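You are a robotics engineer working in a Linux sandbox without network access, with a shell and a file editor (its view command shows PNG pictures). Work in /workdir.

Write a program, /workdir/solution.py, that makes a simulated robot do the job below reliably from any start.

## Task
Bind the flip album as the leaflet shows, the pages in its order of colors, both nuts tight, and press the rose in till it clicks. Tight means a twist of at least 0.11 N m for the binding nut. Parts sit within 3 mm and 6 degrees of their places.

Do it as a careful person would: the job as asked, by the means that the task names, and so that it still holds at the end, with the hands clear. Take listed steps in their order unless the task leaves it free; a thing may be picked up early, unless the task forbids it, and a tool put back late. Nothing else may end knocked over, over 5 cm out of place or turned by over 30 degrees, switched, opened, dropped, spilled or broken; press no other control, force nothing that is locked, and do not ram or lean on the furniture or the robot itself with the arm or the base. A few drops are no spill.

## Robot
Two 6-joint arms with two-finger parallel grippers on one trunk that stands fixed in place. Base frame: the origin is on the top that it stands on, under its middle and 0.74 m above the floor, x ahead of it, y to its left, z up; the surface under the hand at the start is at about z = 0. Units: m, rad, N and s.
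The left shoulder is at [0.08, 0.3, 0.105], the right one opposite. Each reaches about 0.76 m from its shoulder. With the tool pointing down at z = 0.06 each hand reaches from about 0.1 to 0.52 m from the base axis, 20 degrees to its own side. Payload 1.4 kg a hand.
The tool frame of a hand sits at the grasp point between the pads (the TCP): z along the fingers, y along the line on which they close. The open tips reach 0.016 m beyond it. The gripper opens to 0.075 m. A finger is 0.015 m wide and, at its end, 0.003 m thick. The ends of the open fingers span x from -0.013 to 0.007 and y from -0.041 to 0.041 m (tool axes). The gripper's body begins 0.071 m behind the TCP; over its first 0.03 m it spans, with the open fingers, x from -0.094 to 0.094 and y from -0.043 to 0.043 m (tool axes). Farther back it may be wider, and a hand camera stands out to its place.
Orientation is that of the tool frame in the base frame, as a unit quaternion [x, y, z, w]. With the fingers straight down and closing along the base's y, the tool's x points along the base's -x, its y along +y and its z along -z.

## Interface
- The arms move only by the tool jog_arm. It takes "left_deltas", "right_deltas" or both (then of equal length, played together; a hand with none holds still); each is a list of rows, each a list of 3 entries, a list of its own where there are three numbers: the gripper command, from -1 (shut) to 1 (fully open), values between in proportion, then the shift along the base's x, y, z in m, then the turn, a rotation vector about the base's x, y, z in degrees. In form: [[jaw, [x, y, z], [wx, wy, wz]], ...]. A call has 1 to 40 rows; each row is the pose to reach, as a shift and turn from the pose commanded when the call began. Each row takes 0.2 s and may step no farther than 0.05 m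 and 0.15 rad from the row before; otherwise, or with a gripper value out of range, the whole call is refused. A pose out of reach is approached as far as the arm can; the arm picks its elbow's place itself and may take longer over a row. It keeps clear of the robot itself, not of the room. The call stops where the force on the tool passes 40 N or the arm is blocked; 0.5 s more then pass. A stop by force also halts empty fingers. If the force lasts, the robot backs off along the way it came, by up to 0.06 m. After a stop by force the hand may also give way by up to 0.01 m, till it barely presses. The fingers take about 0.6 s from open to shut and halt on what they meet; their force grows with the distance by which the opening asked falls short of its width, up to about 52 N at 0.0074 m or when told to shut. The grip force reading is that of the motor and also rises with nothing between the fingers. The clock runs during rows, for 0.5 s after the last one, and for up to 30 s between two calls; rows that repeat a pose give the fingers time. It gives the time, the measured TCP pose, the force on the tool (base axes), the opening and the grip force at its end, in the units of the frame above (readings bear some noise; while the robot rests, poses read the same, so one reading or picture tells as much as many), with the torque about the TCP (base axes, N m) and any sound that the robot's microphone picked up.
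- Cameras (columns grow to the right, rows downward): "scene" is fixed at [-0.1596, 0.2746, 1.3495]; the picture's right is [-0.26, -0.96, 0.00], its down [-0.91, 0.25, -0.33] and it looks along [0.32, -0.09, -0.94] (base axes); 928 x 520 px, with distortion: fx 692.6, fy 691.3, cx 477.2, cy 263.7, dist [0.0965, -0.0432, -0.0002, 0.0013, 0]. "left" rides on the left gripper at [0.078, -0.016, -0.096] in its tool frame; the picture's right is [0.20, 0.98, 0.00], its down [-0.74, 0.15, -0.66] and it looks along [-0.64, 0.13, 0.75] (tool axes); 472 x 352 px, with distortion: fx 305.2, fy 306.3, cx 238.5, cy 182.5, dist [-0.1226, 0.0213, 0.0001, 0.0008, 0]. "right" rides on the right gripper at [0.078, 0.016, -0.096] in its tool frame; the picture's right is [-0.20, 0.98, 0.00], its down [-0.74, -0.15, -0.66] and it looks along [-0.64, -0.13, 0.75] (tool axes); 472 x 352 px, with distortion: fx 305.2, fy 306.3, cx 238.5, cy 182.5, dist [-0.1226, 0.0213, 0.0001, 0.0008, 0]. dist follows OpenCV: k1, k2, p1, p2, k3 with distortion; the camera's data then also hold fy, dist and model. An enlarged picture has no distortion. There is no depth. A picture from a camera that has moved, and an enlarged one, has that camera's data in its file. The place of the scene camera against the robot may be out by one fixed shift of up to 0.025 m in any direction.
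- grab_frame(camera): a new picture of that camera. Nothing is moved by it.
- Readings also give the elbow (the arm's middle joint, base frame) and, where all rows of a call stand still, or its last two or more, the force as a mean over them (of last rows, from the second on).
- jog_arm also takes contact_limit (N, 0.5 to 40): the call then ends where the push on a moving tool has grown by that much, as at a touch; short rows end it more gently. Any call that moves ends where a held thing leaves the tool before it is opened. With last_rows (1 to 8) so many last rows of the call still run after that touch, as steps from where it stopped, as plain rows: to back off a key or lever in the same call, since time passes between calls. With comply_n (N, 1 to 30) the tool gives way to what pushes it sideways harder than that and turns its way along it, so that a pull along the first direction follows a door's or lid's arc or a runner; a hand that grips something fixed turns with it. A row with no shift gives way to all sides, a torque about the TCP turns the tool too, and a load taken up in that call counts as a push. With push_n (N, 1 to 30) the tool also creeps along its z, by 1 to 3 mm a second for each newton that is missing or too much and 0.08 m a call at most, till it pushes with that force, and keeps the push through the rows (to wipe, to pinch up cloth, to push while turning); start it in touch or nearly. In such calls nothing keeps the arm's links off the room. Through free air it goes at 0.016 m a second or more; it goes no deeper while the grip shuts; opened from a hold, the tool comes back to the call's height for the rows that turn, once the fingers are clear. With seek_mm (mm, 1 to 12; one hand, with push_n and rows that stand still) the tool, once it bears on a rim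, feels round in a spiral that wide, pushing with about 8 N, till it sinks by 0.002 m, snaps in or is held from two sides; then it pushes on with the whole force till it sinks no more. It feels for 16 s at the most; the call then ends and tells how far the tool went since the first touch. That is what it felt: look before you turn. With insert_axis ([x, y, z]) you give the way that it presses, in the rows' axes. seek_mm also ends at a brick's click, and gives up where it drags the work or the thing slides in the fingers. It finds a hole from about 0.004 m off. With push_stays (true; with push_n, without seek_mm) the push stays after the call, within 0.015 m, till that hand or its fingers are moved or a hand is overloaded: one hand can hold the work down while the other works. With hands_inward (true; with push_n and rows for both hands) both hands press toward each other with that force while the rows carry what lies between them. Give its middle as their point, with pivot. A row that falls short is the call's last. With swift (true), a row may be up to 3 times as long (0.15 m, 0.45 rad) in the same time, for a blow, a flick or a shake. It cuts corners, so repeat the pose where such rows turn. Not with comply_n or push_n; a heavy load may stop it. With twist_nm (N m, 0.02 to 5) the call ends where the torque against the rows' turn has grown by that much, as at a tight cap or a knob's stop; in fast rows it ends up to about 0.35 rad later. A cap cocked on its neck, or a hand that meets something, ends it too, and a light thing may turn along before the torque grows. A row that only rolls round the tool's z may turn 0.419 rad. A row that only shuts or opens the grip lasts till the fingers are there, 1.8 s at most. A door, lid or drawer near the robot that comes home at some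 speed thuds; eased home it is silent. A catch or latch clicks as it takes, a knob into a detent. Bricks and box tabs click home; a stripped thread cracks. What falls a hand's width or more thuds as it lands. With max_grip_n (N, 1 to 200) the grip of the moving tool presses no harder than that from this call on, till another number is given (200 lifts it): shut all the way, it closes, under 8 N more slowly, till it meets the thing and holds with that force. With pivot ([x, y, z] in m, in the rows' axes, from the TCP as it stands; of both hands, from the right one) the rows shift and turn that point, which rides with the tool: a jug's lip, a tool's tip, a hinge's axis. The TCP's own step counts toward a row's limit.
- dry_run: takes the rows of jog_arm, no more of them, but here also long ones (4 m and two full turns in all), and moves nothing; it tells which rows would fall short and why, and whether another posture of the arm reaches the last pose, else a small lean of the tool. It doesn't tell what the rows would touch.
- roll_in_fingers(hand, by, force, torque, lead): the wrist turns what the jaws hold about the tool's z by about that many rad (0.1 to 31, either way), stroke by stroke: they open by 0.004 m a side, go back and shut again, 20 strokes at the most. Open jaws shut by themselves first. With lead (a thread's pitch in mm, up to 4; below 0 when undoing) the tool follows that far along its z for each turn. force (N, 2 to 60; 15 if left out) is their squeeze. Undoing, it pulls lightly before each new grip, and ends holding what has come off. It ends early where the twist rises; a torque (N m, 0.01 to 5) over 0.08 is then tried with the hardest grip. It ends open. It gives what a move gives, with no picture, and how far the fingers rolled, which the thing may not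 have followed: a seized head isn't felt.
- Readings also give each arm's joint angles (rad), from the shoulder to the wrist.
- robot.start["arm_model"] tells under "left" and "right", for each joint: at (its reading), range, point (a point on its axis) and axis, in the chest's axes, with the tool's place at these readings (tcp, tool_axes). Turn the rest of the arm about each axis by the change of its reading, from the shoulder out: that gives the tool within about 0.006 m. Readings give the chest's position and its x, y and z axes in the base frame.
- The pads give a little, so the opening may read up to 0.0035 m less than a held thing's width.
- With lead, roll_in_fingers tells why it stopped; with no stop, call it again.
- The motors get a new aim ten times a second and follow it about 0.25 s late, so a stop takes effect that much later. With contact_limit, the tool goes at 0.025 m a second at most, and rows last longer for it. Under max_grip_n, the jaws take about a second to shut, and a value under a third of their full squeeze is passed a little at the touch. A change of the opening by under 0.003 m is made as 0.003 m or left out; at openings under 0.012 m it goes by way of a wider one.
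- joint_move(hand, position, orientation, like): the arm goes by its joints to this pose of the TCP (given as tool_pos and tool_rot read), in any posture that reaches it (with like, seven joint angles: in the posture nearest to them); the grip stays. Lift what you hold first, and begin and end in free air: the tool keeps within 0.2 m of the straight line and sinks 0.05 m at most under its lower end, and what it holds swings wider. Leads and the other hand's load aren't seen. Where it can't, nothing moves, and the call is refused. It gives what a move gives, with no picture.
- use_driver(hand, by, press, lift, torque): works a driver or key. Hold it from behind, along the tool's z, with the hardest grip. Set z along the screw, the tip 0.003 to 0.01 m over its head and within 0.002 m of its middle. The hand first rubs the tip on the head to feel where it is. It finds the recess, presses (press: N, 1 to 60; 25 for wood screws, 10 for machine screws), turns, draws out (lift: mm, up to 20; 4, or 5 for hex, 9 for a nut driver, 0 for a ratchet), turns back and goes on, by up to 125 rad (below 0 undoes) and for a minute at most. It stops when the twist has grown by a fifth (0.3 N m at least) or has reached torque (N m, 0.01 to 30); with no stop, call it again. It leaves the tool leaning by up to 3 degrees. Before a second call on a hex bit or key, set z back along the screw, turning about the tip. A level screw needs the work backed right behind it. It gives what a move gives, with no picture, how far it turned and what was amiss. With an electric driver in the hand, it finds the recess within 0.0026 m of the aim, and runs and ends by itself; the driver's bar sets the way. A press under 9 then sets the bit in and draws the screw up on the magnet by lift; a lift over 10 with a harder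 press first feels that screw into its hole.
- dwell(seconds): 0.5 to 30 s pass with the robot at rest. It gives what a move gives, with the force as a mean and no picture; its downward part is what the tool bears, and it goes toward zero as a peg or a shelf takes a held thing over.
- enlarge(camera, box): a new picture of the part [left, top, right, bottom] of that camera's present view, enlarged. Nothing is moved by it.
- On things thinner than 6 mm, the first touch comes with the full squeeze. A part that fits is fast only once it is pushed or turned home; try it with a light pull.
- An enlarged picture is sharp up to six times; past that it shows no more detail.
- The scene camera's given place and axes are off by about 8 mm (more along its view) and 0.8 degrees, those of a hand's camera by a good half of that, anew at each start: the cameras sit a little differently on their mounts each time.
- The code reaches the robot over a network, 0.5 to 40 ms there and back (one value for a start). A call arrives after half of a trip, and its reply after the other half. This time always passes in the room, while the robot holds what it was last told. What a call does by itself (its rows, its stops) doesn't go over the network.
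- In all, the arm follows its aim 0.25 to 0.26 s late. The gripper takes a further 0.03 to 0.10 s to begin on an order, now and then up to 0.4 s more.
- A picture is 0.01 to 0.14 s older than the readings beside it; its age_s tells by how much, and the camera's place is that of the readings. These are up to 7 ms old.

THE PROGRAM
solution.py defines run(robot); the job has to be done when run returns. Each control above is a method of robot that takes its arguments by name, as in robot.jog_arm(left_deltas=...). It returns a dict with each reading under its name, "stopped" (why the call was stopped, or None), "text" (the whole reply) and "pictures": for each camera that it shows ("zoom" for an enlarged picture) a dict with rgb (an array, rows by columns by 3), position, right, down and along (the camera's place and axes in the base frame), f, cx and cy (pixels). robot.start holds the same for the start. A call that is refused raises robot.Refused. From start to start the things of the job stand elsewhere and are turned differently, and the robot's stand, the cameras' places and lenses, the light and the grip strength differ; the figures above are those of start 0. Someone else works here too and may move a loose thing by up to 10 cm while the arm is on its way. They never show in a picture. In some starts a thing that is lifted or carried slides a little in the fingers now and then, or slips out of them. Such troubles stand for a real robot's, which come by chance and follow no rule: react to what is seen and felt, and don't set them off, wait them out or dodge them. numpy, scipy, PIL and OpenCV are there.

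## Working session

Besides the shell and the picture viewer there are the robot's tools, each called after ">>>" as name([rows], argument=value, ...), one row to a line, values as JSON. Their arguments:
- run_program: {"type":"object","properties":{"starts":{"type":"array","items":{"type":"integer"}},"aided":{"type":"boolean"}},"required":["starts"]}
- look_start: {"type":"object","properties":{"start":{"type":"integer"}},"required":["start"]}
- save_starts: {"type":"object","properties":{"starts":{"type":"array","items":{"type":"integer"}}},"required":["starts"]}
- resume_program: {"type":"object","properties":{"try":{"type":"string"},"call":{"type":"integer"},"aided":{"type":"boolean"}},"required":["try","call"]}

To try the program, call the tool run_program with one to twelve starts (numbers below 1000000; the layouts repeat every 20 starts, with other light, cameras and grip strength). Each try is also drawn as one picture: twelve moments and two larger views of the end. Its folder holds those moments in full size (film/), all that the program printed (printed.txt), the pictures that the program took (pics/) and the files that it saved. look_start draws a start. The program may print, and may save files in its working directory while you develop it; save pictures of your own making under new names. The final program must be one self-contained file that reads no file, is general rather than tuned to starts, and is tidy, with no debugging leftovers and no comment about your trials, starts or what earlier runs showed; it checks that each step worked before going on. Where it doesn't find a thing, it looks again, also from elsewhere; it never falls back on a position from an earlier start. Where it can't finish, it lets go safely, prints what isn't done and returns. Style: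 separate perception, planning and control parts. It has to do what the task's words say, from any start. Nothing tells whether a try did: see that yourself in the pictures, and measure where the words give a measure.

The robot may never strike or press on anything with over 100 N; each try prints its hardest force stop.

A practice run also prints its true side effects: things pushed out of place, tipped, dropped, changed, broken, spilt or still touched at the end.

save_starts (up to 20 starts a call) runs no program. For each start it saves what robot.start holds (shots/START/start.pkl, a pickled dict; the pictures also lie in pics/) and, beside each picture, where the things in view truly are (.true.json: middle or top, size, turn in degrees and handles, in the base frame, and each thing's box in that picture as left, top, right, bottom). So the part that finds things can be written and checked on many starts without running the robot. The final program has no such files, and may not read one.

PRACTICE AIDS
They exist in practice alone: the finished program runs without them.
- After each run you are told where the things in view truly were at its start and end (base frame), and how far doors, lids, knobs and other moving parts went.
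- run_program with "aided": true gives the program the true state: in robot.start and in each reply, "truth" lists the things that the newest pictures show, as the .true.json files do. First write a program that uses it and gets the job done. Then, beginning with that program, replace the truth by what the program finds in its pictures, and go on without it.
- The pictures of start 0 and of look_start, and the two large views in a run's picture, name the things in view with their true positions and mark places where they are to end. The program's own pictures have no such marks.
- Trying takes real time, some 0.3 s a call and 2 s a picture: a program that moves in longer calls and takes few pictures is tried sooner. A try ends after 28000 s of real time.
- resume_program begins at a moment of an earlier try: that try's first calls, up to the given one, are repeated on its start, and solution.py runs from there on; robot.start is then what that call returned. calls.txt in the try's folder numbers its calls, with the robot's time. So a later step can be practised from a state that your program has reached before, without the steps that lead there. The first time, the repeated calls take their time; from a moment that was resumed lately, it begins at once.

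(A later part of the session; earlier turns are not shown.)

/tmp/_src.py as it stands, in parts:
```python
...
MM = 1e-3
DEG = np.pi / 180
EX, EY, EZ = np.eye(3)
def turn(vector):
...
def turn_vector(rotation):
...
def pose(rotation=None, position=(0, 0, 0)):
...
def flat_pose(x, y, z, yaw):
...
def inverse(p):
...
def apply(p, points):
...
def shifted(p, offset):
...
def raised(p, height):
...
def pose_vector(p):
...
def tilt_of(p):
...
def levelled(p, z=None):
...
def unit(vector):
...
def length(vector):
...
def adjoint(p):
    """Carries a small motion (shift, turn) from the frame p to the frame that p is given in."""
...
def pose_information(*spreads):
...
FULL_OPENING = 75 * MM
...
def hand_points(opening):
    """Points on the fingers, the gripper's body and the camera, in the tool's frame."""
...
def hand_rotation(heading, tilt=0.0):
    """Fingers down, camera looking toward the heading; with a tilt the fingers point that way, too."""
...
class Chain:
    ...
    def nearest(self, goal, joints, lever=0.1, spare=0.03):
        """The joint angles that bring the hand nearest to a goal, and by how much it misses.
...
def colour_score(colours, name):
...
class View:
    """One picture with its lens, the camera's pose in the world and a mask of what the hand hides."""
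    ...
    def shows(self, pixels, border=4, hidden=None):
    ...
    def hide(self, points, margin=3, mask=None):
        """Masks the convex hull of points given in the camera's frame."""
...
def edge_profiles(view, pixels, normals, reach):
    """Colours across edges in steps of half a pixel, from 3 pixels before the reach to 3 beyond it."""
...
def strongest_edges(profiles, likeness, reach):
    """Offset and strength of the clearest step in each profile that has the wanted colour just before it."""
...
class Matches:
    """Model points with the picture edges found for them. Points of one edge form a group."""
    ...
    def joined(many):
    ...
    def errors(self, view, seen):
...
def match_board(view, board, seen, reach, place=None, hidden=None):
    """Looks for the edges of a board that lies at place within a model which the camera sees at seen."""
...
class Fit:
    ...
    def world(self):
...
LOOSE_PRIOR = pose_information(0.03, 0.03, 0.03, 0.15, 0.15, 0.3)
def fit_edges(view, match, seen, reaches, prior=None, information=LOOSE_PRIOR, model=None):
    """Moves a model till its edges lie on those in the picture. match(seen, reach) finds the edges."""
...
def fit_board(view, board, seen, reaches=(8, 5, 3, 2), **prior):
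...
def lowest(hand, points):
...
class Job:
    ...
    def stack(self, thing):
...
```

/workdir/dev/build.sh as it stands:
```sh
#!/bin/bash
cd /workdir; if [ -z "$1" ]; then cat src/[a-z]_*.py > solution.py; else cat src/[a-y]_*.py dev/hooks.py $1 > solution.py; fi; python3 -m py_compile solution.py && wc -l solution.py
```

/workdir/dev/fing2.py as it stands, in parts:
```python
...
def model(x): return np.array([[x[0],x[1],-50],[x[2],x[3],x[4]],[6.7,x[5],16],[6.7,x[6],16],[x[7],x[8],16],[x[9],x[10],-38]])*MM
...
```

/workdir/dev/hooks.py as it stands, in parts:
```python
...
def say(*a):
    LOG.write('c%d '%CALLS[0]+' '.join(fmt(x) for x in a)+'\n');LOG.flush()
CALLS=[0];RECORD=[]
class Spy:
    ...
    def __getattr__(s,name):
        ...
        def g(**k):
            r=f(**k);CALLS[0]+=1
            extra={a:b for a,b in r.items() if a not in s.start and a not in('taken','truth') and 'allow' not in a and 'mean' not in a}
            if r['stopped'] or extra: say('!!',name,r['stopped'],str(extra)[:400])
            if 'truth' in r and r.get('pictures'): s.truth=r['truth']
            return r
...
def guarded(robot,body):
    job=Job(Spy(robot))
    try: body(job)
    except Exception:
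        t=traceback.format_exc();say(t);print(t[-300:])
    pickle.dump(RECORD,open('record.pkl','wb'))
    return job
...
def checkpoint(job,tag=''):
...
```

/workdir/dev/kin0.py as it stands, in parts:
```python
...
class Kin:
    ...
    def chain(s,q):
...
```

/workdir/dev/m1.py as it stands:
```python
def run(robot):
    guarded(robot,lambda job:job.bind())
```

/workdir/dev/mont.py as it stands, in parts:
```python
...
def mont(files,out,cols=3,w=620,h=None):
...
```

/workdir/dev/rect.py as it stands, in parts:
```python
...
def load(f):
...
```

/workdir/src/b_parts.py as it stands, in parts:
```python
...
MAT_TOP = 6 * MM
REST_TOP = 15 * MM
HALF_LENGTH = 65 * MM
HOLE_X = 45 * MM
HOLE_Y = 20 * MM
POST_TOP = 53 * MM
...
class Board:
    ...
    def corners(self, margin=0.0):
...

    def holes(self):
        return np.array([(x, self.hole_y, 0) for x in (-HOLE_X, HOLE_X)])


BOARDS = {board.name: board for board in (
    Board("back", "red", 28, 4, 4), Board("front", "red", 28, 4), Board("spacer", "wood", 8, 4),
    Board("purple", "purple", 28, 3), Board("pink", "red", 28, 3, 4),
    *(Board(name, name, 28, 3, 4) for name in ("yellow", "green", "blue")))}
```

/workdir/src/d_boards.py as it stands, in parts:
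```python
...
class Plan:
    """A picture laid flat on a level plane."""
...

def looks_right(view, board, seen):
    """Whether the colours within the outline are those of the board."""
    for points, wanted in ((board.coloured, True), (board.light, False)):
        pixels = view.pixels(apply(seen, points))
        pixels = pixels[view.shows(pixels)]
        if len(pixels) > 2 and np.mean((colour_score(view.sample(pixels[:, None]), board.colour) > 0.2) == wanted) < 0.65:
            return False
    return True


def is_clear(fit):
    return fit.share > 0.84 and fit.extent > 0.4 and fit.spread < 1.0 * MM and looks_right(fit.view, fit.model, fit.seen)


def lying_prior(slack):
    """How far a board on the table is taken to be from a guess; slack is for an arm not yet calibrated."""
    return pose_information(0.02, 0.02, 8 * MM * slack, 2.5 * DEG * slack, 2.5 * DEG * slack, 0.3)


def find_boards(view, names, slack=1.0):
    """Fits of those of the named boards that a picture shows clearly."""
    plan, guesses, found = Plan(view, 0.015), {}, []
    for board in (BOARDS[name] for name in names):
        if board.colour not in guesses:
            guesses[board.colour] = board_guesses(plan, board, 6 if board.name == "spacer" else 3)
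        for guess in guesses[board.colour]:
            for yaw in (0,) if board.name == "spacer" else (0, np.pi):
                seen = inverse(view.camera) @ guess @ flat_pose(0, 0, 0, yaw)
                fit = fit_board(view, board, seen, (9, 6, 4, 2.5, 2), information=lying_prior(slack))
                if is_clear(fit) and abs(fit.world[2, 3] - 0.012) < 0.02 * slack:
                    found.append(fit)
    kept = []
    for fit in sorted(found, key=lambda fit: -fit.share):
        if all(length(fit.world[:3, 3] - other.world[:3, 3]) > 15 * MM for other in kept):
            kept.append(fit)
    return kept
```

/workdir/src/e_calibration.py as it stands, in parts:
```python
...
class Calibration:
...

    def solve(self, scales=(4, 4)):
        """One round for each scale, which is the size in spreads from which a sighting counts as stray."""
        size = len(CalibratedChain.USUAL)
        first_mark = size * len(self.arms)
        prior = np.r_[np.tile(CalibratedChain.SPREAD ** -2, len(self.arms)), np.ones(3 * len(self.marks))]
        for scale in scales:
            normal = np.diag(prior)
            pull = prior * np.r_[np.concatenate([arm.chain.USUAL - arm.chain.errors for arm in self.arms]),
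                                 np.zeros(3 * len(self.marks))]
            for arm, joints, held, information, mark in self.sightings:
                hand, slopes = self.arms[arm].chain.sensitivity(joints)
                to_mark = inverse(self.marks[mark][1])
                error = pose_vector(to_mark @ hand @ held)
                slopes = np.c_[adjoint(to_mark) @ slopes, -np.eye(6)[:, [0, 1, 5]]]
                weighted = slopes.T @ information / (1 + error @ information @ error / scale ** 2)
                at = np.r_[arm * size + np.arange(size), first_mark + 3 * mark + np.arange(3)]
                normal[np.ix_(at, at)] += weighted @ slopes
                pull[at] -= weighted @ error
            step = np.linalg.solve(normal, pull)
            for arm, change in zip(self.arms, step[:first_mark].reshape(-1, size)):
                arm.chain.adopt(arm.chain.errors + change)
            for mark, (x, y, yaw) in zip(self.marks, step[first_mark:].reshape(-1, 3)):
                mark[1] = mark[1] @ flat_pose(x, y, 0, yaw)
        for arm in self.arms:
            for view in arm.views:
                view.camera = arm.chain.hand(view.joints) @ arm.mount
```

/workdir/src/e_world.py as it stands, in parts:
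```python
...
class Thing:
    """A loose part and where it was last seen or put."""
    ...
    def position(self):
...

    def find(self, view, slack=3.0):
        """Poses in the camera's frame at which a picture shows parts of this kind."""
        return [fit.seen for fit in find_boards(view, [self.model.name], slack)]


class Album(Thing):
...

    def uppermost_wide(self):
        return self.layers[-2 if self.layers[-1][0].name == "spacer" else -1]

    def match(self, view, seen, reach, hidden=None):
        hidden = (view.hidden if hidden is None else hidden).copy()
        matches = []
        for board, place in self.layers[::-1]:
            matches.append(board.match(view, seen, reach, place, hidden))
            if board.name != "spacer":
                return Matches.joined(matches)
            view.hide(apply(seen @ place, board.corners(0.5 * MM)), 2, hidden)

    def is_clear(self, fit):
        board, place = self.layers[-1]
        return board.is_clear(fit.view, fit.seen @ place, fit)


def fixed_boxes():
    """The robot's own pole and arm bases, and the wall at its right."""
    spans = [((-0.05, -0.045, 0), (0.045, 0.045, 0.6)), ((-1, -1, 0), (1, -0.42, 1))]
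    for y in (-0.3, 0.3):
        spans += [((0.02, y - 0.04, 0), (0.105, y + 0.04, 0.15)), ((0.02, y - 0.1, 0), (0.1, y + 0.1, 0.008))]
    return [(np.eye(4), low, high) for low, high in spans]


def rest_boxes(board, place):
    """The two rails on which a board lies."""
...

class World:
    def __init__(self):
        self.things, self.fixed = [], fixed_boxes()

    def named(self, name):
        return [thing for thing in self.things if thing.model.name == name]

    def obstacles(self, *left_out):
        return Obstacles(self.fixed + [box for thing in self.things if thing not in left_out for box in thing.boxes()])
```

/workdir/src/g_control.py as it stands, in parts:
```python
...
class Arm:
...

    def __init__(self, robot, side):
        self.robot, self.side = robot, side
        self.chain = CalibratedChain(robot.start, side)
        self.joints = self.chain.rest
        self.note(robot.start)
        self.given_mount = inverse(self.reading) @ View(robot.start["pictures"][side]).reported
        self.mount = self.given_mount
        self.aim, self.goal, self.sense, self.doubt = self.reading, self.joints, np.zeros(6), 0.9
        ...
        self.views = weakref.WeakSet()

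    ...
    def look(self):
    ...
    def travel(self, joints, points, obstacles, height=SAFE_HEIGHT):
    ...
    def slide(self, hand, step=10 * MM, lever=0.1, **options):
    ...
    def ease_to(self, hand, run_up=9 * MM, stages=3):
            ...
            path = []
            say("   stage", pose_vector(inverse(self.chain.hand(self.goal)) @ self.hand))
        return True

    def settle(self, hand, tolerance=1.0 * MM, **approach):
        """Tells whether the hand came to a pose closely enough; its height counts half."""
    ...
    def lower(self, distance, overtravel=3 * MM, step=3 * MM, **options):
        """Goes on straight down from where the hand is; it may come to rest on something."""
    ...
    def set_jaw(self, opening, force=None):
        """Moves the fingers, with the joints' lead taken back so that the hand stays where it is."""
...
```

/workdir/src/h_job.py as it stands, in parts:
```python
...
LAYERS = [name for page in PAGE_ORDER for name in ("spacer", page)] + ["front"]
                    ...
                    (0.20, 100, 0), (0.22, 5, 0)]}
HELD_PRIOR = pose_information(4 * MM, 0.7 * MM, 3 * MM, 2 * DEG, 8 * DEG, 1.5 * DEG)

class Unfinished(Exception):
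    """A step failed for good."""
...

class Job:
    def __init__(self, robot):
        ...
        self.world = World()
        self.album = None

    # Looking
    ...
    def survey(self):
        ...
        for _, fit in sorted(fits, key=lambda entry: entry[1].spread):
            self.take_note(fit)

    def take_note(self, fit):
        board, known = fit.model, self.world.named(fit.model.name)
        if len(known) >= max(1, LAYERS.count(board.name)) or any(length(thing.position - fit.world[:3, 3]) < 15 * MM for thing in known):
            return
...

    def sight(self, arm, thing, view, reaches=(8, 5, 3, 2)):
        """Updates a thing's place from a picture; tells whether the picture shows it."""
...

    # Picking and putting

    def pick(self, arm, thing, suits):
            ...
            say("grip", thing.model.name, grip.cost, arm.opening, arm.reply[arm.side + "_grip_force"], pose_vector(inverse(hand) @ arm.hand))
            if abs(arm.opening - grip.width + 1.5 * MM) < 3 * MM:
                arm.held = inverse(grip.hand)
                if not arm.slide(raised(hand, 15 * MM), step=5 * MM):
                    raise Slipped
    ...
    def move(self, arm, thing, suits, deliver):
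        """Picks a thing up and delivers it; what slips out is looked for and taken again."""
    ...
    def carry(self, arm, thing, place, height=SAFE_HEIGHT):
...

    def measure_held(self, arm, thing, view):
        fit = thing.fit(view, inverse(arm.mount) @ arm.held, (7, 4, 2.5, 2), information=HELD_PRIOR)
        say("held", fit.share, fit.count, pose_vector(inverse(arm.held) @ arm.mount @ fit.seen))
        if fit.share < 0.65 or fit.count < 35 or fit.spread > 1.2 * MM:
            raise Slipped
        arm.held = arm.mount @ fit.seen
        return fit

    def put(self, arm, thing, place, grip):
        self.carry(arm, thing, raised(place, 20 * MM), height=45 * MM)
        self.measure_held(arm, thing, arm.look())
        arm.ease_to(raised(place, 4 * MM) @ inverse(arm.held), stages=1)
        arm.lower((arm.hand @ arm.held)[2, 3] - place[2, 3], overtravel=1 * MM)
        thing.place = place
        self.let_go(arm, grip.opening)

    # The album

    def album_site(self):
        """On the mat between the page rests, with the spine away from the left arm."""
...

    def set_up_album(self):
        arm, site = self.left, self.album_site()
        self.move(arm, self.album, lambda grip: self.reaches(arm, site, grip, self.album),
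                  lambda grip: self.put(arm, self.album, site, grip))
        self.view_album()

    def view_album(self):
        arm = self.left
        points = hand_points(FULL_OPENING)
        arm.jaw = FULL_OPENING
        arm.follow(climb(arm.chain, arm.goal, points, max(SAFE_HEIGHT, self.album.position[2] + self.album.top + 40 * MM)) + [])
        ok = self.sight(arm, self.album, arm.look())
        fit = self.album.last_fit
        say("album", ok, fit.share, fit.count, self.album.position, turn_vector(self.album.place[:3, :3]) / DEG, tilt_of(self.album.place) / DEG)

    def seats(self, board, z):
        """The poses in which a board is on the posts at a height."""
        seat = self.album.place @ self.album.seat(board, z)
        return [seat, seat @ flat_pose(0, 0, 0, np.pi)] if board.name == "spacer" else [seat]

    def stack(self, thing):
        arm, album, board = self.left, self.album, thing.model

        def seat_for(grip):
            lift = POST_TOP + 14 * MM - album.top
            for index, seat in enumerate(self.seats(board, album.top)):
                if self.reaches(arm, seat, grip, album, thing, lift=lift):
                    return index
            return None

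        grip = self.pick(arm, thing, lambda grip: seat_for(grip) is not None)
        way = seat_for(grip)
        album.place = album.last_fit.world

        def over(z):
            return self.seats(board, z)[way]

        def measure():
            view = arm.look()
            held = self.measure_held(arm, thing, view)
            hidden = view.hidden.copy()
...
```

View /workdir/v/a.png

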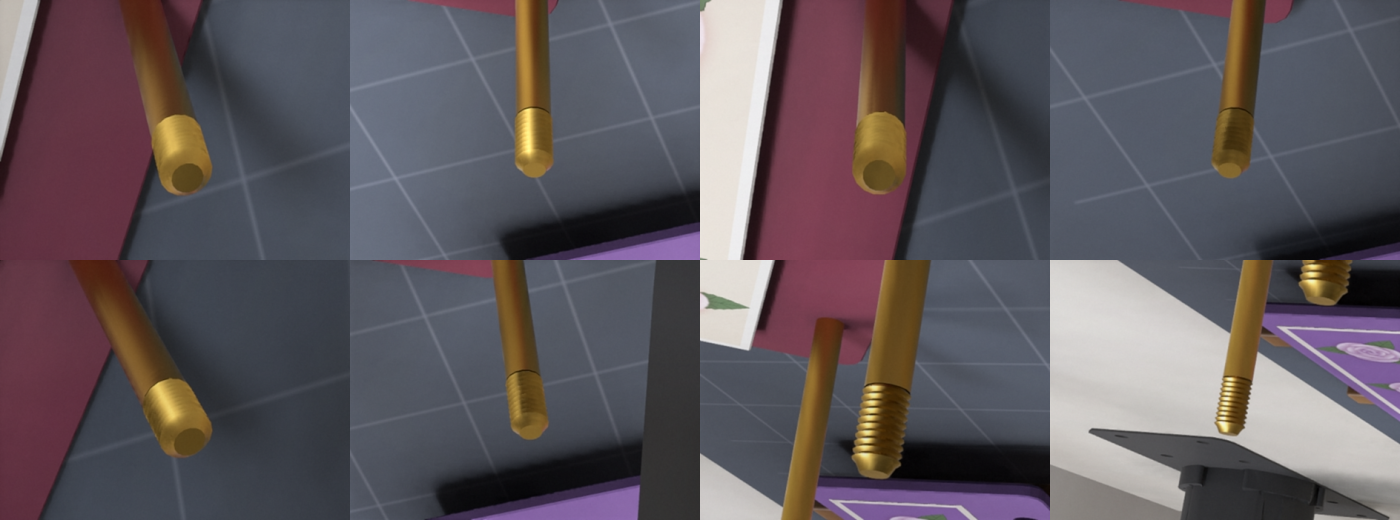

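```bash
cd /workdir && cat > src/d_turned.py <<'E'
def ring(count):
    angle = np.arange(count) * 2 * np.pi / count
    return np.c_[np.cos(angle), np.sin(angle)]


def turned_points(profile, count=16):
    return np.array([(*(radius * out), z) for radius, z in profile for out in ring(count)])


def turned_outline(profile, eye):
    """Points on the outline that a convex turned piece has from an eye, each with the outline's direction."""
    steps = np.diff(profile, axis=0)
    normals, out = unit(steps[:, ::-1] * (1, -1)), ring(32 if profile[:, 0].max() > 4 * MM else 16)
    level = normals[:, 0] * profile[:-1, 0] - normals[:, 1] * (eye[2] - profile[:-1, 1])
    facing = np.outer(normals[:, 0], out @ eye[:2]) > level[:, None]
    corner, spoke = np.nonzero(facing[:-1] != facing[1:])
    rims = profile[corner + 1]
    rows = [np.c_[rims[:, :1] * out[spoke], rims[:, 1], -out[spoke, 1], out[spoke, 0], np.zeros(len(spoke))]]
    for start, step, across, limit in zip(profile, steps, normals[:, 0] * length(eye[:2]), level):
        if abs(limit) < abs(across):
            for angle in np.arctan2(eye[1], eye[0]) + np.arccos(limit / across) * np.array([-1, 1]):
                spread = np.array([[np.cos(angle), np.sin(angle), 0], EZ])
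                count = int(length(step) * length(unit(eye)[:2]) / (1.6 * MM))
                along = (np.arange(count)[:, None] + 0.5) / max(count, 1)
                rows.append(np.c_[(start + step * along) @ spread, np.tile(unit(step @ spread), (count, 1))])
    rows = np.vstack(rows)
    return rows[:, :3], rows[:, 3:]


def match_outline(view, pieces, seen, reach, likeness, place=None, hidden=None):
    """Looks for the outline of a turned part that stands at place within a model which the camera sees at seen."""
    place = np.eye(4) if place is None else place
    where = seen @ place
    hulls = [cv2.convexHull(view.pixels(apply(where, turned_points(piece))).astype(np.float32)) for piece in pieces]
    rows = []
    for piece, own in zip(pieces, hulls):
        points, directions = turned_outline(piece, inverse(where)[:3, 3])
        pixels, ahead = view.pixels(apply(where, np.stack([points, points + directions * 1e-4])))
        normals = unit(ahead - pixels)[:, ::-1] * (-1, 1)
        normals *= np.sign(((pixels - own.mean(0)) * normals).sum(1))[:, None]
        free = [all(cv2.pointPolygonTest(hull, tuple(pixel), True) < -0.7 for hull in hulls if hull is not own) for pixel in pixels]
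        rows.append(np.c_[points, pixels, normals][np.array(free, bool)])
    points, pixels, normals = np.split(np.vstack(rows), [3, 5], axis=1)
    expected = view.shows(pixels, hidden=hidden)
    offsets, strength = np.zeros((2, len(points)))
    if expected.any():
        profiles = edge_profiles(view, pixels, normals, reach)
        offsets, strength = strongest_edges(profiles, likeness(profiles), reach)
    return Matches(apply(place, points), pixels + normals * offsets[:, None], normals, 1.0 * (expected & (strength > 2.5)), expected)


def brass_likeness(profiles):
    """High where brass gives way to something else just ahead."""
    brass = colour_score(profiles, "brass")
    return (0.15 + 0.85 * brass) * (1 - 0.7 * np.roll(brass, -7, axis=1))


E
python3 - <<'E'
p='/workdir/src/b_parts.py';s=open(p).read()
s=s.replace('''TAB_Y =''','''POST_THREAD = np.array([(2.5, 43.5), (2.5, 51.5), (1.35, 53), (0, 53)]) * MM
TAB_Y =''',1)
open(p,'w').write(s)
E
cat > dev/t6.py <<'E'
from load import *
seat,out=pickle.load(open('runs/015_start12/out.pkl','rb'));ims=[]
for o in out[:3]:
    pic=dict(rgb=o['rgb'],f=o['focal'][0],fy=o['focal'][1],cx=o['centre'][0],cy=o['centre'][1],dist=o['dist'],position=o['rep'][:3,3],right=o['rep'][:3,0],down=o['rep'][:3,1],along=o['rep'][:3,2])
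    v=View(pic,o['cam']);s0=inverse(v.camera)@seat
    f=fit_board(v,BOARDS['back'],s0);print('board',f.share,f.count,pose_vector(inverse(seat)@f.world)*[1e3,1e3,1e3,57,57,57])
    def posts(view,at,reach): return [match_outline(view,[POST_THREAD],at,reach,brass_likeness,pose(None,(x,HOLE_Y,0))) for x in(-HOLE_X,HOLE_X)]
    g=fit_edges(v,lambda at,r:Matches.joined([match_board(v,BOARDS['back'],at,r)]+posts(v,at,r)),f.seen,(4,3,2));print(' both',g.share,g.count,pose_vector(inverse(seat)@g.world)*[1e3,1e3,1e3,57,57,57])
    for m in posts(v,g.seen,2): print('   ',m.errors(v,g.seen)*m.weights)
    for b,z in o['zoom']:
        w=View(z,o['cam']);ms=posts(w,g.seen,8);M=Matches.joined(ms);print('   zoom',(M.errors(w,g.seen)*M.weights)[M.expected]/6.3)
        im=np.ascontiguousarray(w.rgb[...,::-1])
        for p in w.pixels(apply(g.seen,M.points)): cv2.circle(im,tuple(p.round().astype(int)),2,(0,255,0),-1)
        ims.append(im)
mont(ims,'v/a.png',3,470)
E
cd /workdir; python3 dev/t6.py
```

```text
board 0.9712301587301587 221 [ 0.76  0.49 -0.6   0.34  0.5  -0.02]
 both 0.9379409171075836 240 [ 0.67  0.47 -0.44 -0.13  0.52 -0.02]
    [-0.21 -0.22 -0.08  0.3   0.06  0.12  0.09 -0.1  -0.07 -0.19]
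    [ 0.16 -0.26 -1.35 -2.35  0.55  0.49  0.5   0.58 -0.65 -0.53 -0.26 -1.16 -1.07 -0.99]
   zoom [ 0.48  0.09  0.36 -0.05  0.89  0.61 -0.27  0.14  0.48 -0.39]
   zoom [ 0.77  0.73 -0.43  0.19  1.    1.16  1.27  0.73  0.47  0.38  0.46 -0.52 -0.52 -0.51]
board 0.9454365079365079 206 [ 0.97  0.09 -0.93 -0.49  0.34 -0.14]
 both 0.9083553791887125 225 [ 0.95  0.09 -0.88 -0.37  0.34 -0.18]
    [-0.31  0.23  0.18  1.42  0.46  0.17 -1.15 -1.04 -0.14  0.04]
    [-0.56 -0.41 -0.18  0.7   0.66  0.58  0.24 -1.21 -0.35 -0.29 -0.35 -0.22 -0.01  0.04]
   zoom [ 0.29  0.41  1.08  0.77  0.32  0.07  0.52  0.91  0.21 -0.18]
   zoom [ 1.05  0.5  -0.31  1.45  1.53  1.54  0.71  1.2   0.4   0.49  0.42 -0.65 -0.54 -0.48]
board 0.988095238095238 203 [ 1.22  0.3  -0.37  0.39  0.73 -0.06]
 both 0.9791666666666666 208 [ 1.04  0.3  -0.28 -0.24  0.59 -0.07]
    [-0.22 -0.08  0.12  0.09 -0.18 -0.04  0.04 -0.25  0.32  0.22 -1.25 -0.02]
    [-0.29 -0.32 -0.39 -0.52  0.61  0.58  0.52  0.45  0.51 -0.45 -0.28 -0.28 -0.31 -0.6  -0.3 ]
   zoom [ 0.56  0.25  0.93  0.95  1.    0.66  0.26  0.15  0.27  0.28 -0.14 -0.2 ]
   zoom [ 0.73  0.35 -0.32  0.08  0.86  0.97  1.08  1.11  0.63  0.27  0.32  0.29 -0.35 -0.3  -0.33]
```

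View /workdir/v/a.png

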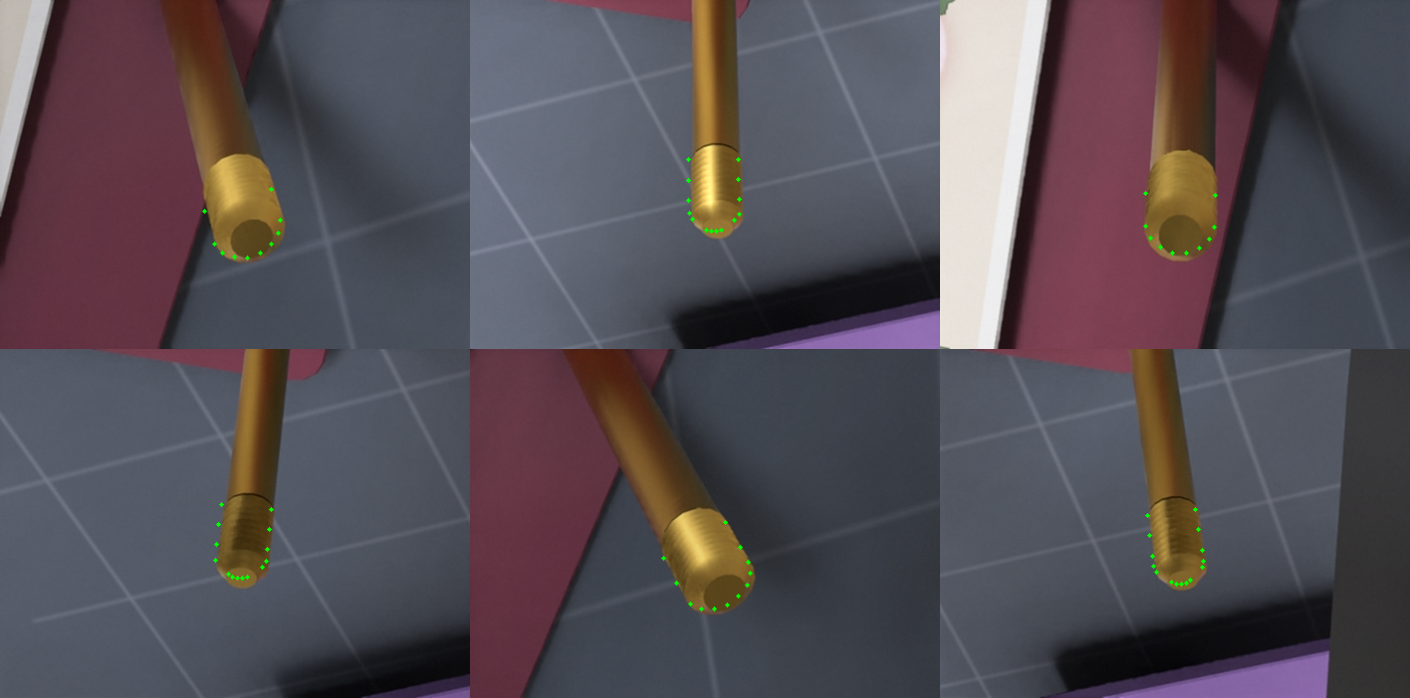

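```bash
cd /workdir && python3 - <<'E'
p='src/e_world.py';s=open(p).read()
a=s.index("    def uppermost_wide");b=s.index("def fixed_boxes")
s=s[:a]+'''    def uppermost_wide(self):
        return self.layers[-2 if self.layers[-1][0].name == "spacer" else -1]

    def match(self, view, seen, reach, hidden=None):
        """By the tips of the posts and by the uppermost page or cover."""
        hidden = view.hidden if hidden is None else hidden
        matches = [match_outline(view, [POST_THREAD], seen, reach, brass_likeness, pose(None, hole), hidden)
                   for hole in self.model.holes()]
        board, place = self.layers[-1]
        if board.name == "spacer":
            hidden = hidden.copy()
            view.hide(apply(seen @ place, board.corners(1 * MM)), 2, hidden)
            board, place = self.uppermost_wide()
        return Matches.joined(matches + [board.match(view, seen, reach, place, hidden)])

    def is_clear(self, fit):
        board, place = self.uppermost_wide()
        return fit.share > 0.7 and fit.count > 60 and fit.spread < 1.0 * MM and looks_right(fit.view, board, fit.seen @ place, 0.4)

    def find(self, view):
        board, place = self.uppermost_wide()
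        height = MAT_TOP + place[2, 3]
        return [fit.seen @ inverse(place) for fit in find_boards(view, [board.name], 2, height, partly_covered=len(self.layers) > 1)]


'''+s[b:]
s=s.replace('''    def find(self, view, slack=3.0):
        """Poses in the camera's frame at which a picture shows parts of this kind."""
        return [fit.seen for fit in find_boards(view, [self.model.name], slack)]
''','''    def find(self, view):
        """Poses in the camera's frame at which a picture shows parts of this kind."""
        return self.model.find(view)
''')
s=s.replace('''class World:''','''def leaflet_box(spacer):
    """The leaflet stands behind the spacers and leans back."""
    away = spacer @ flat_pose(0, 0, 0, 0 if spacer[0, 0] > 0 else np.pi)
    foot = levelled(away, 0) @ pose(turn(EY * 25 * DEG), (HALF_LENGTH + 22 * MM, 0, 0))
    return foot, (0, -0.23, 0), (0.05, 0.23, 0.3)


class World:''')
open(p,'w').write(s)

p='src/b_parts.py';s=open(p).read()
s=s.replace('''    def holes(self):''','''    def find(self, view):
        for height in (0.012, 0.04):
            fits = find_boards(view, [self.name], 3, height)
            if fits:
                return [fit.seen for fit in fits]
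        return []

    def holes(self):''')
open(p,'w').write(s)

p='src/d_boards.py';s=open(p).read()
s=s.replace("def looks_right(view, board, seen):","def looks_right(view, board, seen, share=0.65):").replace("== wanted) < 0.65:","== wanted) < share:")
a=s.index("def is_clear(fit)");b=s.index("def lying_prior")
s=s[:a]+s[b:]
s=s.replace("def find_boards(view, names, slack=1.0):","def find_boards(view, names, slack=1.0, height=0.012, partly_covered=False):")
s=s.replace("Plan(view, 0.015), {}, []","Plan(view, height + 3 * MM), {}, []\n    least_share, least_colour = (0.68, 0.4) if partly_covered else (0.84, 0.65)")
s=s.replace("                if is_clear(fit) and abs(fit.world[2, 3] - 0.012) < 0.02 * slack:","                if (fit.share > least_share and fit.extent > 0.4 and fit.spread < 1.0 * MM\n                        and looks_right(view, board, fit.seen, least_colour) and abs(fit.world[2, 3] - height) < 0.02 * slack):")
open(p,'w').write(s)

p='src/e_calibration.py';s=open(p).read()
a=s.index("    def __init__");b=s.index("    def solve")
s=s[:a]+'''    DEPTH_SPREAD = 0.004

    def __init__(self, arms):
        self.arms, self.marks, self.sightings, self.first_fresh = arms, [], [], 0

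    def clear(self):
        self.marks, self.sightings, self.first_fresh = [], [], 0

    def disturb(self):
        """Things have been touched, so that later sightings are no longer matched with earlier ones."""
        self.first_fresh = len(self.marks)

    def add(self, arm, fit, z, reach=4 * MM):
        """Notes a sighting and gives its mark. Within the reach it counts as one more of a board sighted before."""
        place = levelled(fit.world, z)
        for index, mark in list(enumerate(self.marks))[self.first_fresh:]:
            if mark.model is fit.model and length(mark.position - place[:3, 3]) < reach:
                break
        else:
            index, mark = len(self.marks), Thing(fit.model, place)
            self.marks.append(mark)
        flip = flat_pose(0, 0, 0, np.pi if fit.model.name == "spacer" and mark.place[:2, 0] @ place[:2, 0] < 0 else 0)
        held = arm.mount @ fit.seen @ flip
        depth = np.r_[fit.matches.points[fit.good].mean(0) - inverse(fit.seen)[:3, 3], 0, 0, 0] * self.DEPTH_SPREAD
        own, hand = adjoint(flip), adjoint(inverse(held))
        spread = own @ (np.linalg.inv(fit.information + LOOSE_PRIOR) + np.outer(depth, depth)) @ own.T + hand @ self.JITTER @ hand.T
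        self.sightings.append((self.arms.index(arm), fit.view.joints, held, np.linalg.inv(spread), index))
        return mark

'''+s[b:]
s=s.replace("** 2)\n\n    DEPTH","** 2)\n    DEPTH")
s=s.replace("inverse(self.marks[mark][1])","inverse(self.marks[mark].place)").replace("mark[1] = mark[1] @ flat_pose","mark.place = mark.place @ flat_pose")
open(p,'w').write(s)

p='src/h_job.py';s=open(p).read()
s=s.replace('''class Job:''','''class AlbumMoved(Exception):
    """The posts are not where they were last seen."""


class Job:''')
s=s.replace('''HELD_PRIOR =''','''POSTS_PRIOR = pose_information(1.5 * MM, 1.5 * MM, 0.4 * MM, 0.1 * DEG, 0.1 * DEG, 0.4 * DEG)
HELD_PRIOR =''')
s=s.replace('''            self.take_note(fit)

''','''            self.take_note(fit)
        self.world.fixed.append(leaflet_box(sorted(self.world.named("spacer"), key=lambda thing: thing.position[1])[2].place))
        self.site = self.album_site()

''',1)
a=s.index("    def sight");b=s.index("    # Picking")
s=s[:a]+'''    def sight(self, arm, thing, view):
        """Updates a thing's place from a picture; tells whether the picture shows it."""
        fit = thing.fit(view, inverse(view.camera) @ thing.place, (8, 5, 3, 2), information=lying_prior(1))
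        say("sight", thing.model.name, fit.share, fit.count, pose_vector(inverse(thing.place) @ fit.world), fit.world[2, 3] * 1e3, tilt_of(fit.world) / DEG)
        if not thing.is_clear(fit):
            return False
        thing.place = fit.world
        for level in (MAT_TOP, REST_TOP):
            if isinstance(thing.model, Board) and abs(thing.position[2] - level) < 2 * MM and tilt_of(thing.place) < 1.3 * DEG:
                mark = self.calibration.add(arm, fit, level)
                self.calibration.solve((4,))
                thing.place = mark.place
        return True

'''+s[b:]
s=s.replace('''            if abs(arm.opening - grip.width + 1.5 * MM) < 3 * MM:
                arm.held = inverse(grip.hand)
''','''            self.calibration.disturb()
            arm.held = inverse(arm.hand) @ thing.place
            arm.held[1, 3] = inverse(grip.hand)[1, 3]
            if abs(arm.opening - grip.width + 1.5 * MM) < 3 * MM and self.measure_held(arm, thing, arm.look()):
                say("   lying", (arm.hand @ arm.held)[2, 3] * 1e3, turn_vector((arm.hand @ arm.held)[:3, :3].T @ levelled(arm.hand @ arm.held)[:3, :3]) / DEG)
''')
a=s.index("    def measure_held");b=s.index("    def put")
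s=s[:a]+'''    def measure_held(self, arm, thing, view):
        """Updates how a thing sits in the fingers; tells whether the picture shows it there."""
        for reaches in ((5, 3, 2), (16, 12, 8, 5, 3, 2)):
            fit = thing.fit(view, inverse(arm.mount) @ arm.held, reaches, information=HELD_PRIOR)
            say("held", fit.share, fit.count, pose_vector(inverse(arm.held) @ arm.mount @ fit.seen))
            if fit.share > 0.65 and fit.count > 35 and fit.spread < 1.2 * MM:
                arm.held = arm.mount @ fit.seen
                return True
        return False

    def check_held(self, arm, thing):
        view = arm.look()
        if not self.measure_held(arm, thing, view):
            raise Slipped
        return view

'''+s[b:]
s=s.replace("        self.measure_held(arm, thing, arm.look())\n        arm.ease_to","        self.check_held(arm, thing)\n        arm.ease_to")
a=s.index("    def set_up_album")
s=s[:a]+'''    def set_up_album(self):
        arm = self.left
        self.move(arm, self.album, lambda grip: self.reaches(arm, self.site, grip, self.album),
                  lambda grip: self.put(arm, self.album, self.site, grip))
        self.sight(arm, self.album, self.view_album())

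    def view_album(self):
        arm = self.left
        hand = levelled(self.album.place) @ pose(hand_rotation(0), np.array([-28, 0, 85]) * MM)
        arm.slide(raised(arm.hand, max(hand[2, 3] - arm.hand[2, 3], 0)), lever=0.03)
        arm.jaw = FULL_OPENING
        arm.travel(arm.chain.nearest(hand, arm.goal)[0], hand_points(FULL_OPENING), self.world.obstacles(self.album), height=0.07)
        return arm.look()

    def seat_for(self, thing, grip):
        """How a board held with a grip is to lie in the album's frame, or None where the arm cannot do that."""
        seat = self.album.seat(thing.model, 0)
        for way in [seat, seat @ flat_pose(0, 0, 0, np.pi)] if thing.model.name == "spacer" else [seat]:
            place = raised(self.album.place @ way, self.album.top)
            if self.reaches(self.left, place, grip, self.album, thing, lift=POST_TOP + 14 * MM - self.album.top):
                return way
        return None

    def check_posts(self, arm, thing, view):
        """Corrects the album's place from what shows of it beside a held thing."""
        hidden = view.hidden.copy()
        view.hide(apply(inverse(arm.mount) @ arm.held, thing.points()), 4, hidden)
        fit = self.album.fit(view, inverse(view.camera) @ self.album.place, (5, 3, 2), hidden, information=POSTS_PRIOR)
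        say("posts", fit.share, fit.count, pose_vector(inverse(self.album.place) @ fit.world))
        if fit.share < 0.6 or fit.count < 12:
            raise AlbumMoved
        self.album.place = fit.world

    def thread(self, arm, thing, grip):
        """Brings a held board onto the posts and lets it go just above its place."""
        album, board, seat = self.album, thing.model, self.seat_for(thing, grip)

        def over(z, y=0.0):
            return album.place @ shifted(seat, (0, y, z))

        def hole_offsets():
            return apply(inverse(over(POST_TOP)) @ arm.hand @ arm.held, board.holes()) - board.holes()

        self.carry(arm, thing, over(POST_TOP + 12 * MM, -45 * MM))
        for _ in range(5):
            self.check_posts(arm, thing, self.check_held(arm, thing))
            arm.settle(over(POST_TOP + 4 * MM) @ inverse(arm.held), 0.7 * MM, stages=1)
            say("   hover", hole_offsets().ravel() * 1e3)
            arm.lower(hole_offsets()[:, 2].max() + 7 * MM, overtravel=0)
            self.check_held(arm, thing)
            say("   in", hole_offsets().ravel() * 1e3)
            if hole_offsets()[:, 2].max() < -3.8 * MM:
                break
            arm.slide(raised(arm.hand, 20 * MM), step=5 * MM)
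            arm.slide(over(POST_TOP + 12 * MM, -45 * MM) @ inverse(arm.held))
        else:
            raise Unfinished(f"the {board.name} does not go onto the posts")
        floor = album.position[2] + album.top + (4.5 if board.name == "spacer" else 0.5) * MM
        arm.lower(lowest(arm.hand, hand_points(grip.width)) - floor, overtravel=0, step=4 * MM)
        say("   down", hole_offsets().ravel() * 1e3 + np.tile([0, 0, POST_TOP - album.top], 2) * 1e3)
        arm.set_jaw(grip.width + 10 * MM)

    def stack(self, thing):
        arm = self.left
        self.move(arm, thing, lambda grip: self.seat_for(thing, grip) is not None, lambda grip: self.thread(arm, thing, grip))
        self.album.add(thing.model)
        self.world.things.remove(thing)
        view = self.view_album()
        self.sight(arm, self.album, view)
        thing.place = self.album.place @ self.album.layers[-1][1]
        fit = thing.fit(view, inverse(view.camera) @ thing.place, (5, 3, 2), information=lying_prior(1))
        say("layer", fit.share, fit.count, pose_vector(inverse(thing.place) @ fit.world))

    def bind(self):
        self.survey()
        self.set_up_album()
        self.stack_all()

    def stack_all(self):
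        for name in LAYERS[len(self.album.layers) - 1:]:
            checkpoint(self, name)
            self.stack(min(self.world.named(name), key=lambda thing: -thing.position[1]))
        checkpoint(self, "stacked")


'''
s=s.replace("        self.album = None\n","        self.album, self.site = None, None\n")
open(p,'w').write(s)
p='src/g_control.py';s=open(p).read()
s=s.replace('''            say("   stage", pose_vector(inverse(self.chain.hand(self.goal)) @ self.hand))\n''','')
open(p,'w').write(s)
E
dev/build.sh dev/m1.py
```

```text
1600 solution.py
```

>>> run_program(starts=[12], aided=true)

```text
start 12: the program ran to its end; ended at 306 s after 225 calls; force stops 0; side effects: album page green is still touched; picture: runs/016_start12/film.png
truly, at the start (base frame, m): back cover middle [0.278, 0.164, 0.033], turned -72.0 degrees; spacer strip middle [0.443, 0.248, 0.017], turned -1.0 degrees; album page middle [0.342, -0.025, 0.019], turned -91.0 degrees; spacer strip middle [0.442, 0.205, 0.017], turned -1.0 degrees; album page middle [0.264, 0.347, 0.019], turned -91.0 degrees; spacer strip middle [0.441, 0.162, 0.017], turned -1.0 degrees; album page middle [0.428, -0.027, 0.019], turned -91.0 degrees; spacer strip middle [0.44, 0.119, 0.017], turned -1.0 degrees; album page middle [0.436, 0.343, 0.019], turned -91.0 degrees; spacer strip middle [0.439, 0.076, 0.017], turned -1.0 degrees; album page middle [0.256, -0.023, 0.017], turned -91.0 degrees; front cover middle [0.35, 0.349, 0.017], turned -91.0 degrees; binding nut middle [0.313, -0.169, 0.015], turned -33.0 degrees; binding nut middle [0.207, -0.183, 0.015], turned -75.0 degrees; paper rose middle [0.336, 0.432, 0.016], turned -133.0 degrees; page rest middle [0.35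, 0.349, 0.011], turned -91.0 degrees
truly, at the end (base frame, m): back cover middle [0.273, 0.172, 0.033], turned -122.0 degrees; spacer strip middle [0.291, 0.161, 0.012], turned -122.0 degrees; album page middle [0.271, 0.169, 0.018], turned -122.0 degrees; spacer strip middle [0.29, 0.161, 0.019], turned -122.0 degrees; album page middle [0.27, 0.169, 0.025], turned -122.0 degrees; spacer strip middle [0.29, 0.161, 0.026], turned -122.0 degrees; album page middle [0.233, 0.195, 0.076], turned -122.0 degrees; spacer strip middle [0.44, 0.119, 0.017], turned -1.0 degrees; album page middle [0.436, 0.343, 0.019], turned -91.0 degrees; spacer strip middle [0.439, 0.076, 0.017], turned -1.0 degrees; album page middle [0.256, -0.023, 0.017], turned -91.0 degrees; front cover middle [0.35, 0.349, 0.017], turned -91.0 degrees; binding nut middle [0.313, -0.169, 0.015], turned -33.0 degrees; binding nut middle [0.207, -0.183, 0.015], turned -75.0 degrees; page rest middle [0.35, 0.349, 0.011], turned -91.0 degrees; spacer rest middle [0.441, 0.162, 0.011], turned -91.0 degrees
                   ~~~~~~~~~~~^^^^^^^^^^^^^^^^^^
  File "solution.py", line 1494, in thread
    self.check_posts(arm, thing, self.check_held(arm, thing))
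    ~~~~~~~~~~~~~~~~^^^^^^^^^^^^^^^^^^^^^^^^^^^^^^^^^^^^^^^^^
  File "solution.py", line 1479, in check_posts
    raise AlbumMoved
sol.AlbumMoved
```

```bash
cd /workdir; grep -v '^ \|settled' runs/016_start12/log.txt | cut -c1-130
```

```text
c41 sight back 0.9737 213 (1.1 -0.6 0.1 | -0.2 -0.4 -0.4) 6.255 0.2755
c50 grip back 3 0.0554 14.6 (1.4 -0.1 -3.4 | 0.1 -0.2 -0.1)
c51 held 0.903 179 (-0.7 0.0 0.3 | -0.2 0.2 0.0)
c51    lying 6.33 [0.2188 -0.1601 -0.0003]
c54 held 0.9403 181 (-0.0 0.0 -0.1 | -0.1 0.0 -0.0)
c62 sight back 0.9584 244 (-2.1 0.0 -0.2 | -0.2 -0.2 0.5) 5.759 0.2314
c62 == checkpoint spacer
c64 sight spacer 1 124 (1.4 0.8 0.6 | -0.0 -0.1 -0.0) 15.06 0.4574
c71 grip spacer 3 0.0156 16 (-1.7 1.3 -3.8 | -0.1 -0.3 -0.2)
c72 held 0.9841 78 (0.8 0.2 3.0 | 0.1 -0.1 -0.2)
c72    lying 18.08 [-0.0924 0.1315 -0.0001]
c75 held 0.8739 65 (-0.1 -0.1 0.5 | 0.4 0.7 0.1)
c75 posts 0.9574 86 (1.6 0.9 0.1 | -0.0 0.0 -0.2)
c81    hover [0 -1.2 4.2 0 -1.3 4.4]
c83 held 0.7112 58 (-0.4 -0.2 0.7 | 0.2 0.2 0.0)
c83    in [-0.9 -0.8 -4.3 -0.9 -0.9 -4.1]
c84    down [-0.3 -0.7 8.4 -0.3 -0.7 8.5]
c88 sight back 0.9429 181 (-1.3 -2.6 0.1 | 0.1 -0.0 -0.0) 6.179 0.06944
c88 layer 0.8791 130 (-1.7 -2.9 0.9 | 1.0 0.1 -0.1)
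c88 == checkpoint pink
c90 sight pink 1 316 (1.6 0.1 0.4 | 0.5 -0.2 -0.2) 16.06 0.8023
c98 grip pink 3 0.0558 9.6 (-0.7 1.7 -1.9 | 0.0 -0.1 -0.2)
c99 held 0.9252 263 (-0.0 0.1 0.4 | 0.6 -0.1 -0.5)
c99    lying 15.38 [-0.5791 0.1507 -0.0008]
c102 held 0.8477 255 (0.1 -0.1 -2.9 | -0.3 -1.4 0.2)
c102 posts 1 12 (-0.9 -2.0 -0.1 | 0.0 -0.0 0.1)
c108    hover [0.3 -0.5 4.8 0.3 -0 4.8]
c110 held 0.8264 251 (0.0 0.0 0.1 | 0.4 -0.0 -0.1)
c110    in [0.3 -1.1 -6.1 0.3 -0.9 -5.9]
c111    down [0.5 -1.6 1.2 0.5 -1.4 1.2]
c115 sight back 0.9299 357 (-0.6 -1.3 0.8 | -0.6 0.2 0.3) 6.866 0.5948
c115 layer 0.948 338 (-0.2 -0.3 0.3 | 0.6 -0.2 0.0)
c115 == checkpoint spacer
c117 sight spacer 1 124 (1.0 1.0 -1.0 | 0.2 -0.2 0.2) 14.9 0.04279
c126 grip spacer 3 0.0156 12 (0.6 1.5 0.0 | 0.4 -0.1 0.1)
c127 held 1 78 (0.0 0.2 1.0 | -0.6 0.3 -0.9)
c127    lying 16.24 [0.5524 -0.3596 -0.0017]
c130 held 0.8773 68 (0.1 -0.2 -0.4 | -0.9 -0.1 0.2)
c130 posts 0.8241 136 (1.0 -0.7 0.2 | 0.0 0.0 -0.2)
c132    hover [-0.2 -0 3 -0.2 0.2 3.2]
c134 held 0.6602 50 (-0.5 -0.2 1.3 | 0.8 -1.0 0.0)
c134    in [-1.4 0.3 -6.1 -1.4 0.7 -4.1]
c135    down [-0.3 0.3 8.9 -0.3 0.8 10.8]
c139 sight back 0.9198 278 (-1.9 -2.5 -0.1 | -1.0 0.1 0.6) 6.172 0.9728
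c139 layer 0.7838 122 (0.3 0.3 -0.3 | 0.5 -0.3 -0.7)
c139 == checkpoint yellow
c141 sight yellow 1 315 (0.6 0.0 0.2 | 0.6 0.1 -0.1) 15.01 1.133
c146 grip yellow 3 0.0558 12.4 (-1.3 0.6 -1.2 | -0.0 -0.2 -0.2)
c147 held 0.8276 257 (1.1 0.1 -0.1 | 1.2 0.1 -0.2)
c147    lying 15.12 [-1.1 0.1 -0]
c150 held 0.9197 265 (0.0 -0.0 -0.1 | -0.4 0.1 0.0)
c150 posts 0.9231 12 (1.8 0.5 0.1 | -0.0 0.0 -0.1)
c156    hover [-1.1 1.2 6.4 -1.1 1.2 6.4]
c158 held 0.9054 262 (0.0 0.0 0.5 | 1.0 -0.0 -0.1)
c158    in [-1.4 1.3 -1.8 -1.5 1.1 -1.6]
c161 held 0.8842 259 (0.0 0.0 -0.1 | -0.0 -0.0 0.0)
c161 posts 1 13 (-0.2 -0.5 -0.0 | 0.0 -0.0 0.0)
c167    hover [-0.3 -0.5 4.9 -0.3 -0.5 5.2]
c169 held 0.8617 256 (-0.0 0.0 0.1 | 0.3 0.0 -0.0)
c169    in [-1 0.8 -4.8 -1 0.9 -4.2]
c170    down [-0 -0.1 4.2 -0 -0 4.7]
c174 sight back 0.9294 359 (-2.4 0.3 0.4 | 0.3 0.2 0.3) 6.406 0.3332
c174 layer 0.9411 338 (-0.2 0.1 0.0 | 0.9 -0.1 0.0)
c174 == checkpoint spacer
c176 sight spacer 1 122 (1.6 0.8 -0.9 | -0.2 -0.2 0.3) 15.23 0.258
c180 grip spacer 3 0.0156 12.4 (0.1 1.0 -1.1 | -0.1 0.1 -0.1)
c181 held 1 77 (-0.7 0.2 0.3 | -0.4 0.1 -0.5)
c181    lying 15.54 [0.4296 -0.1392 -0.0005]
c184 held 0.8567 64 (-0.0 -0.2 0.3 | 0.1 0.5 0.1)
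c184 posts 0.8729 134 (1.3 0.2 0.1 | 0.0 0.0 -0.1)
c190    hover [0.2 0.9 6.3 0.2 1.1 6.9]
c192 held 0.6936 57 (-0.4 -0.1 0.7 | 0.2 -0.6 0.0)
c192    in [-1.2 0.1 -8.2 -1.2 0.3 -6.7]
c193    down [-0 -1.1 7.9 -0 -0.8 9.2]
c197 sight back 0.9139 271 (-1.1 -4.8 -1.0 | -1.9 -0.4 0.1) 5.045 1.909
c197 layer 0.8231 125 (0.2 0.7 1.6 | 0.7 0.2 -0.4)
c197 == checkpoint green
c199 sight green 0.9884 278 (3.4 1.7 2.8 | -0.2 -0.2 -0.0) 16.87 0.2223
c206 grip green 5 0.0316 8.2 (-2.2 2.6 -7.9 | -0.5 -1.0 -0.1)
c210 sight green 0.3436 50 (-3.7 -0.2 2.3 | -0.1 0.0 -0.2) 17.27 0.05488
c210 spotted green [0.4226 -0.0282 0.0158] [0.2 0.2 -92.3]
c212 sight green 1 212 (-1.8 2.1 1.0 | 0.1 0.2 0.3) 16.87 0.4573
c221 grip green 5 0.0554 10.3 (1.8 0.7 -3.7 | 0.0 -0.0 -0.2)
c222 held 0.9122 287 (2.0 -0.0 -0.4 | 0.7 -0.1 -0.6)
c222    lying 14.75 [-0.7 0.1 -0]
c225 held 0.9403 289 (0.0 0.0 -0.1 | -0.1 0.1 0.0)
c225 posts 0.4706 12 (2.3 2.0 0.2 | -0.0 0.0 -0.2)
c225 Traceback (most recent call last):
sol.AlbumMoved
```

```bash
cd /workdir && python3 - <<'E'
p='dev/hooks.py';s=open(p).read()
s=s.replace("r=f(**k);CALLS[0]+=1","r=f(**k);CALLS[0]+=1\n            if name!='grab_frame': JOGS.append((CALLS[0],name,k,{a:b for a,b in r.items() if a not in('pictures','truth','text')}))")
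s=s.replace("CALLS=[0];RECORD=[]","CALLS=[0];RECORD=[];JOGS=[]")
s=s.replace("pickle.dump(RECORD,open('record.pkl','wb'))","pickle.dump(RECORD,open('record.pkl','wb'));pickle.dump(({a:b for a,b in robot.start.items() if a not in('pictures','truth')},JOGS),open('jogs.pkl','wb'))")
open(p,'w').write(s)
E
cat > dev/m3.py <<'E'
def body(job):
    job.survey();job.set_up_album()
    for name in LAYERS[:4]: job.stack(min(job.world.named(name), key=lambda thing: -thing.position[1]))
def run(robot): guarded(robot,body)
E
dev/build.sh dev/m3.py; python3 dev/show.py runs/016_start12 470 72 199 210 222 225 197
```

```text
1603 solution.py
```

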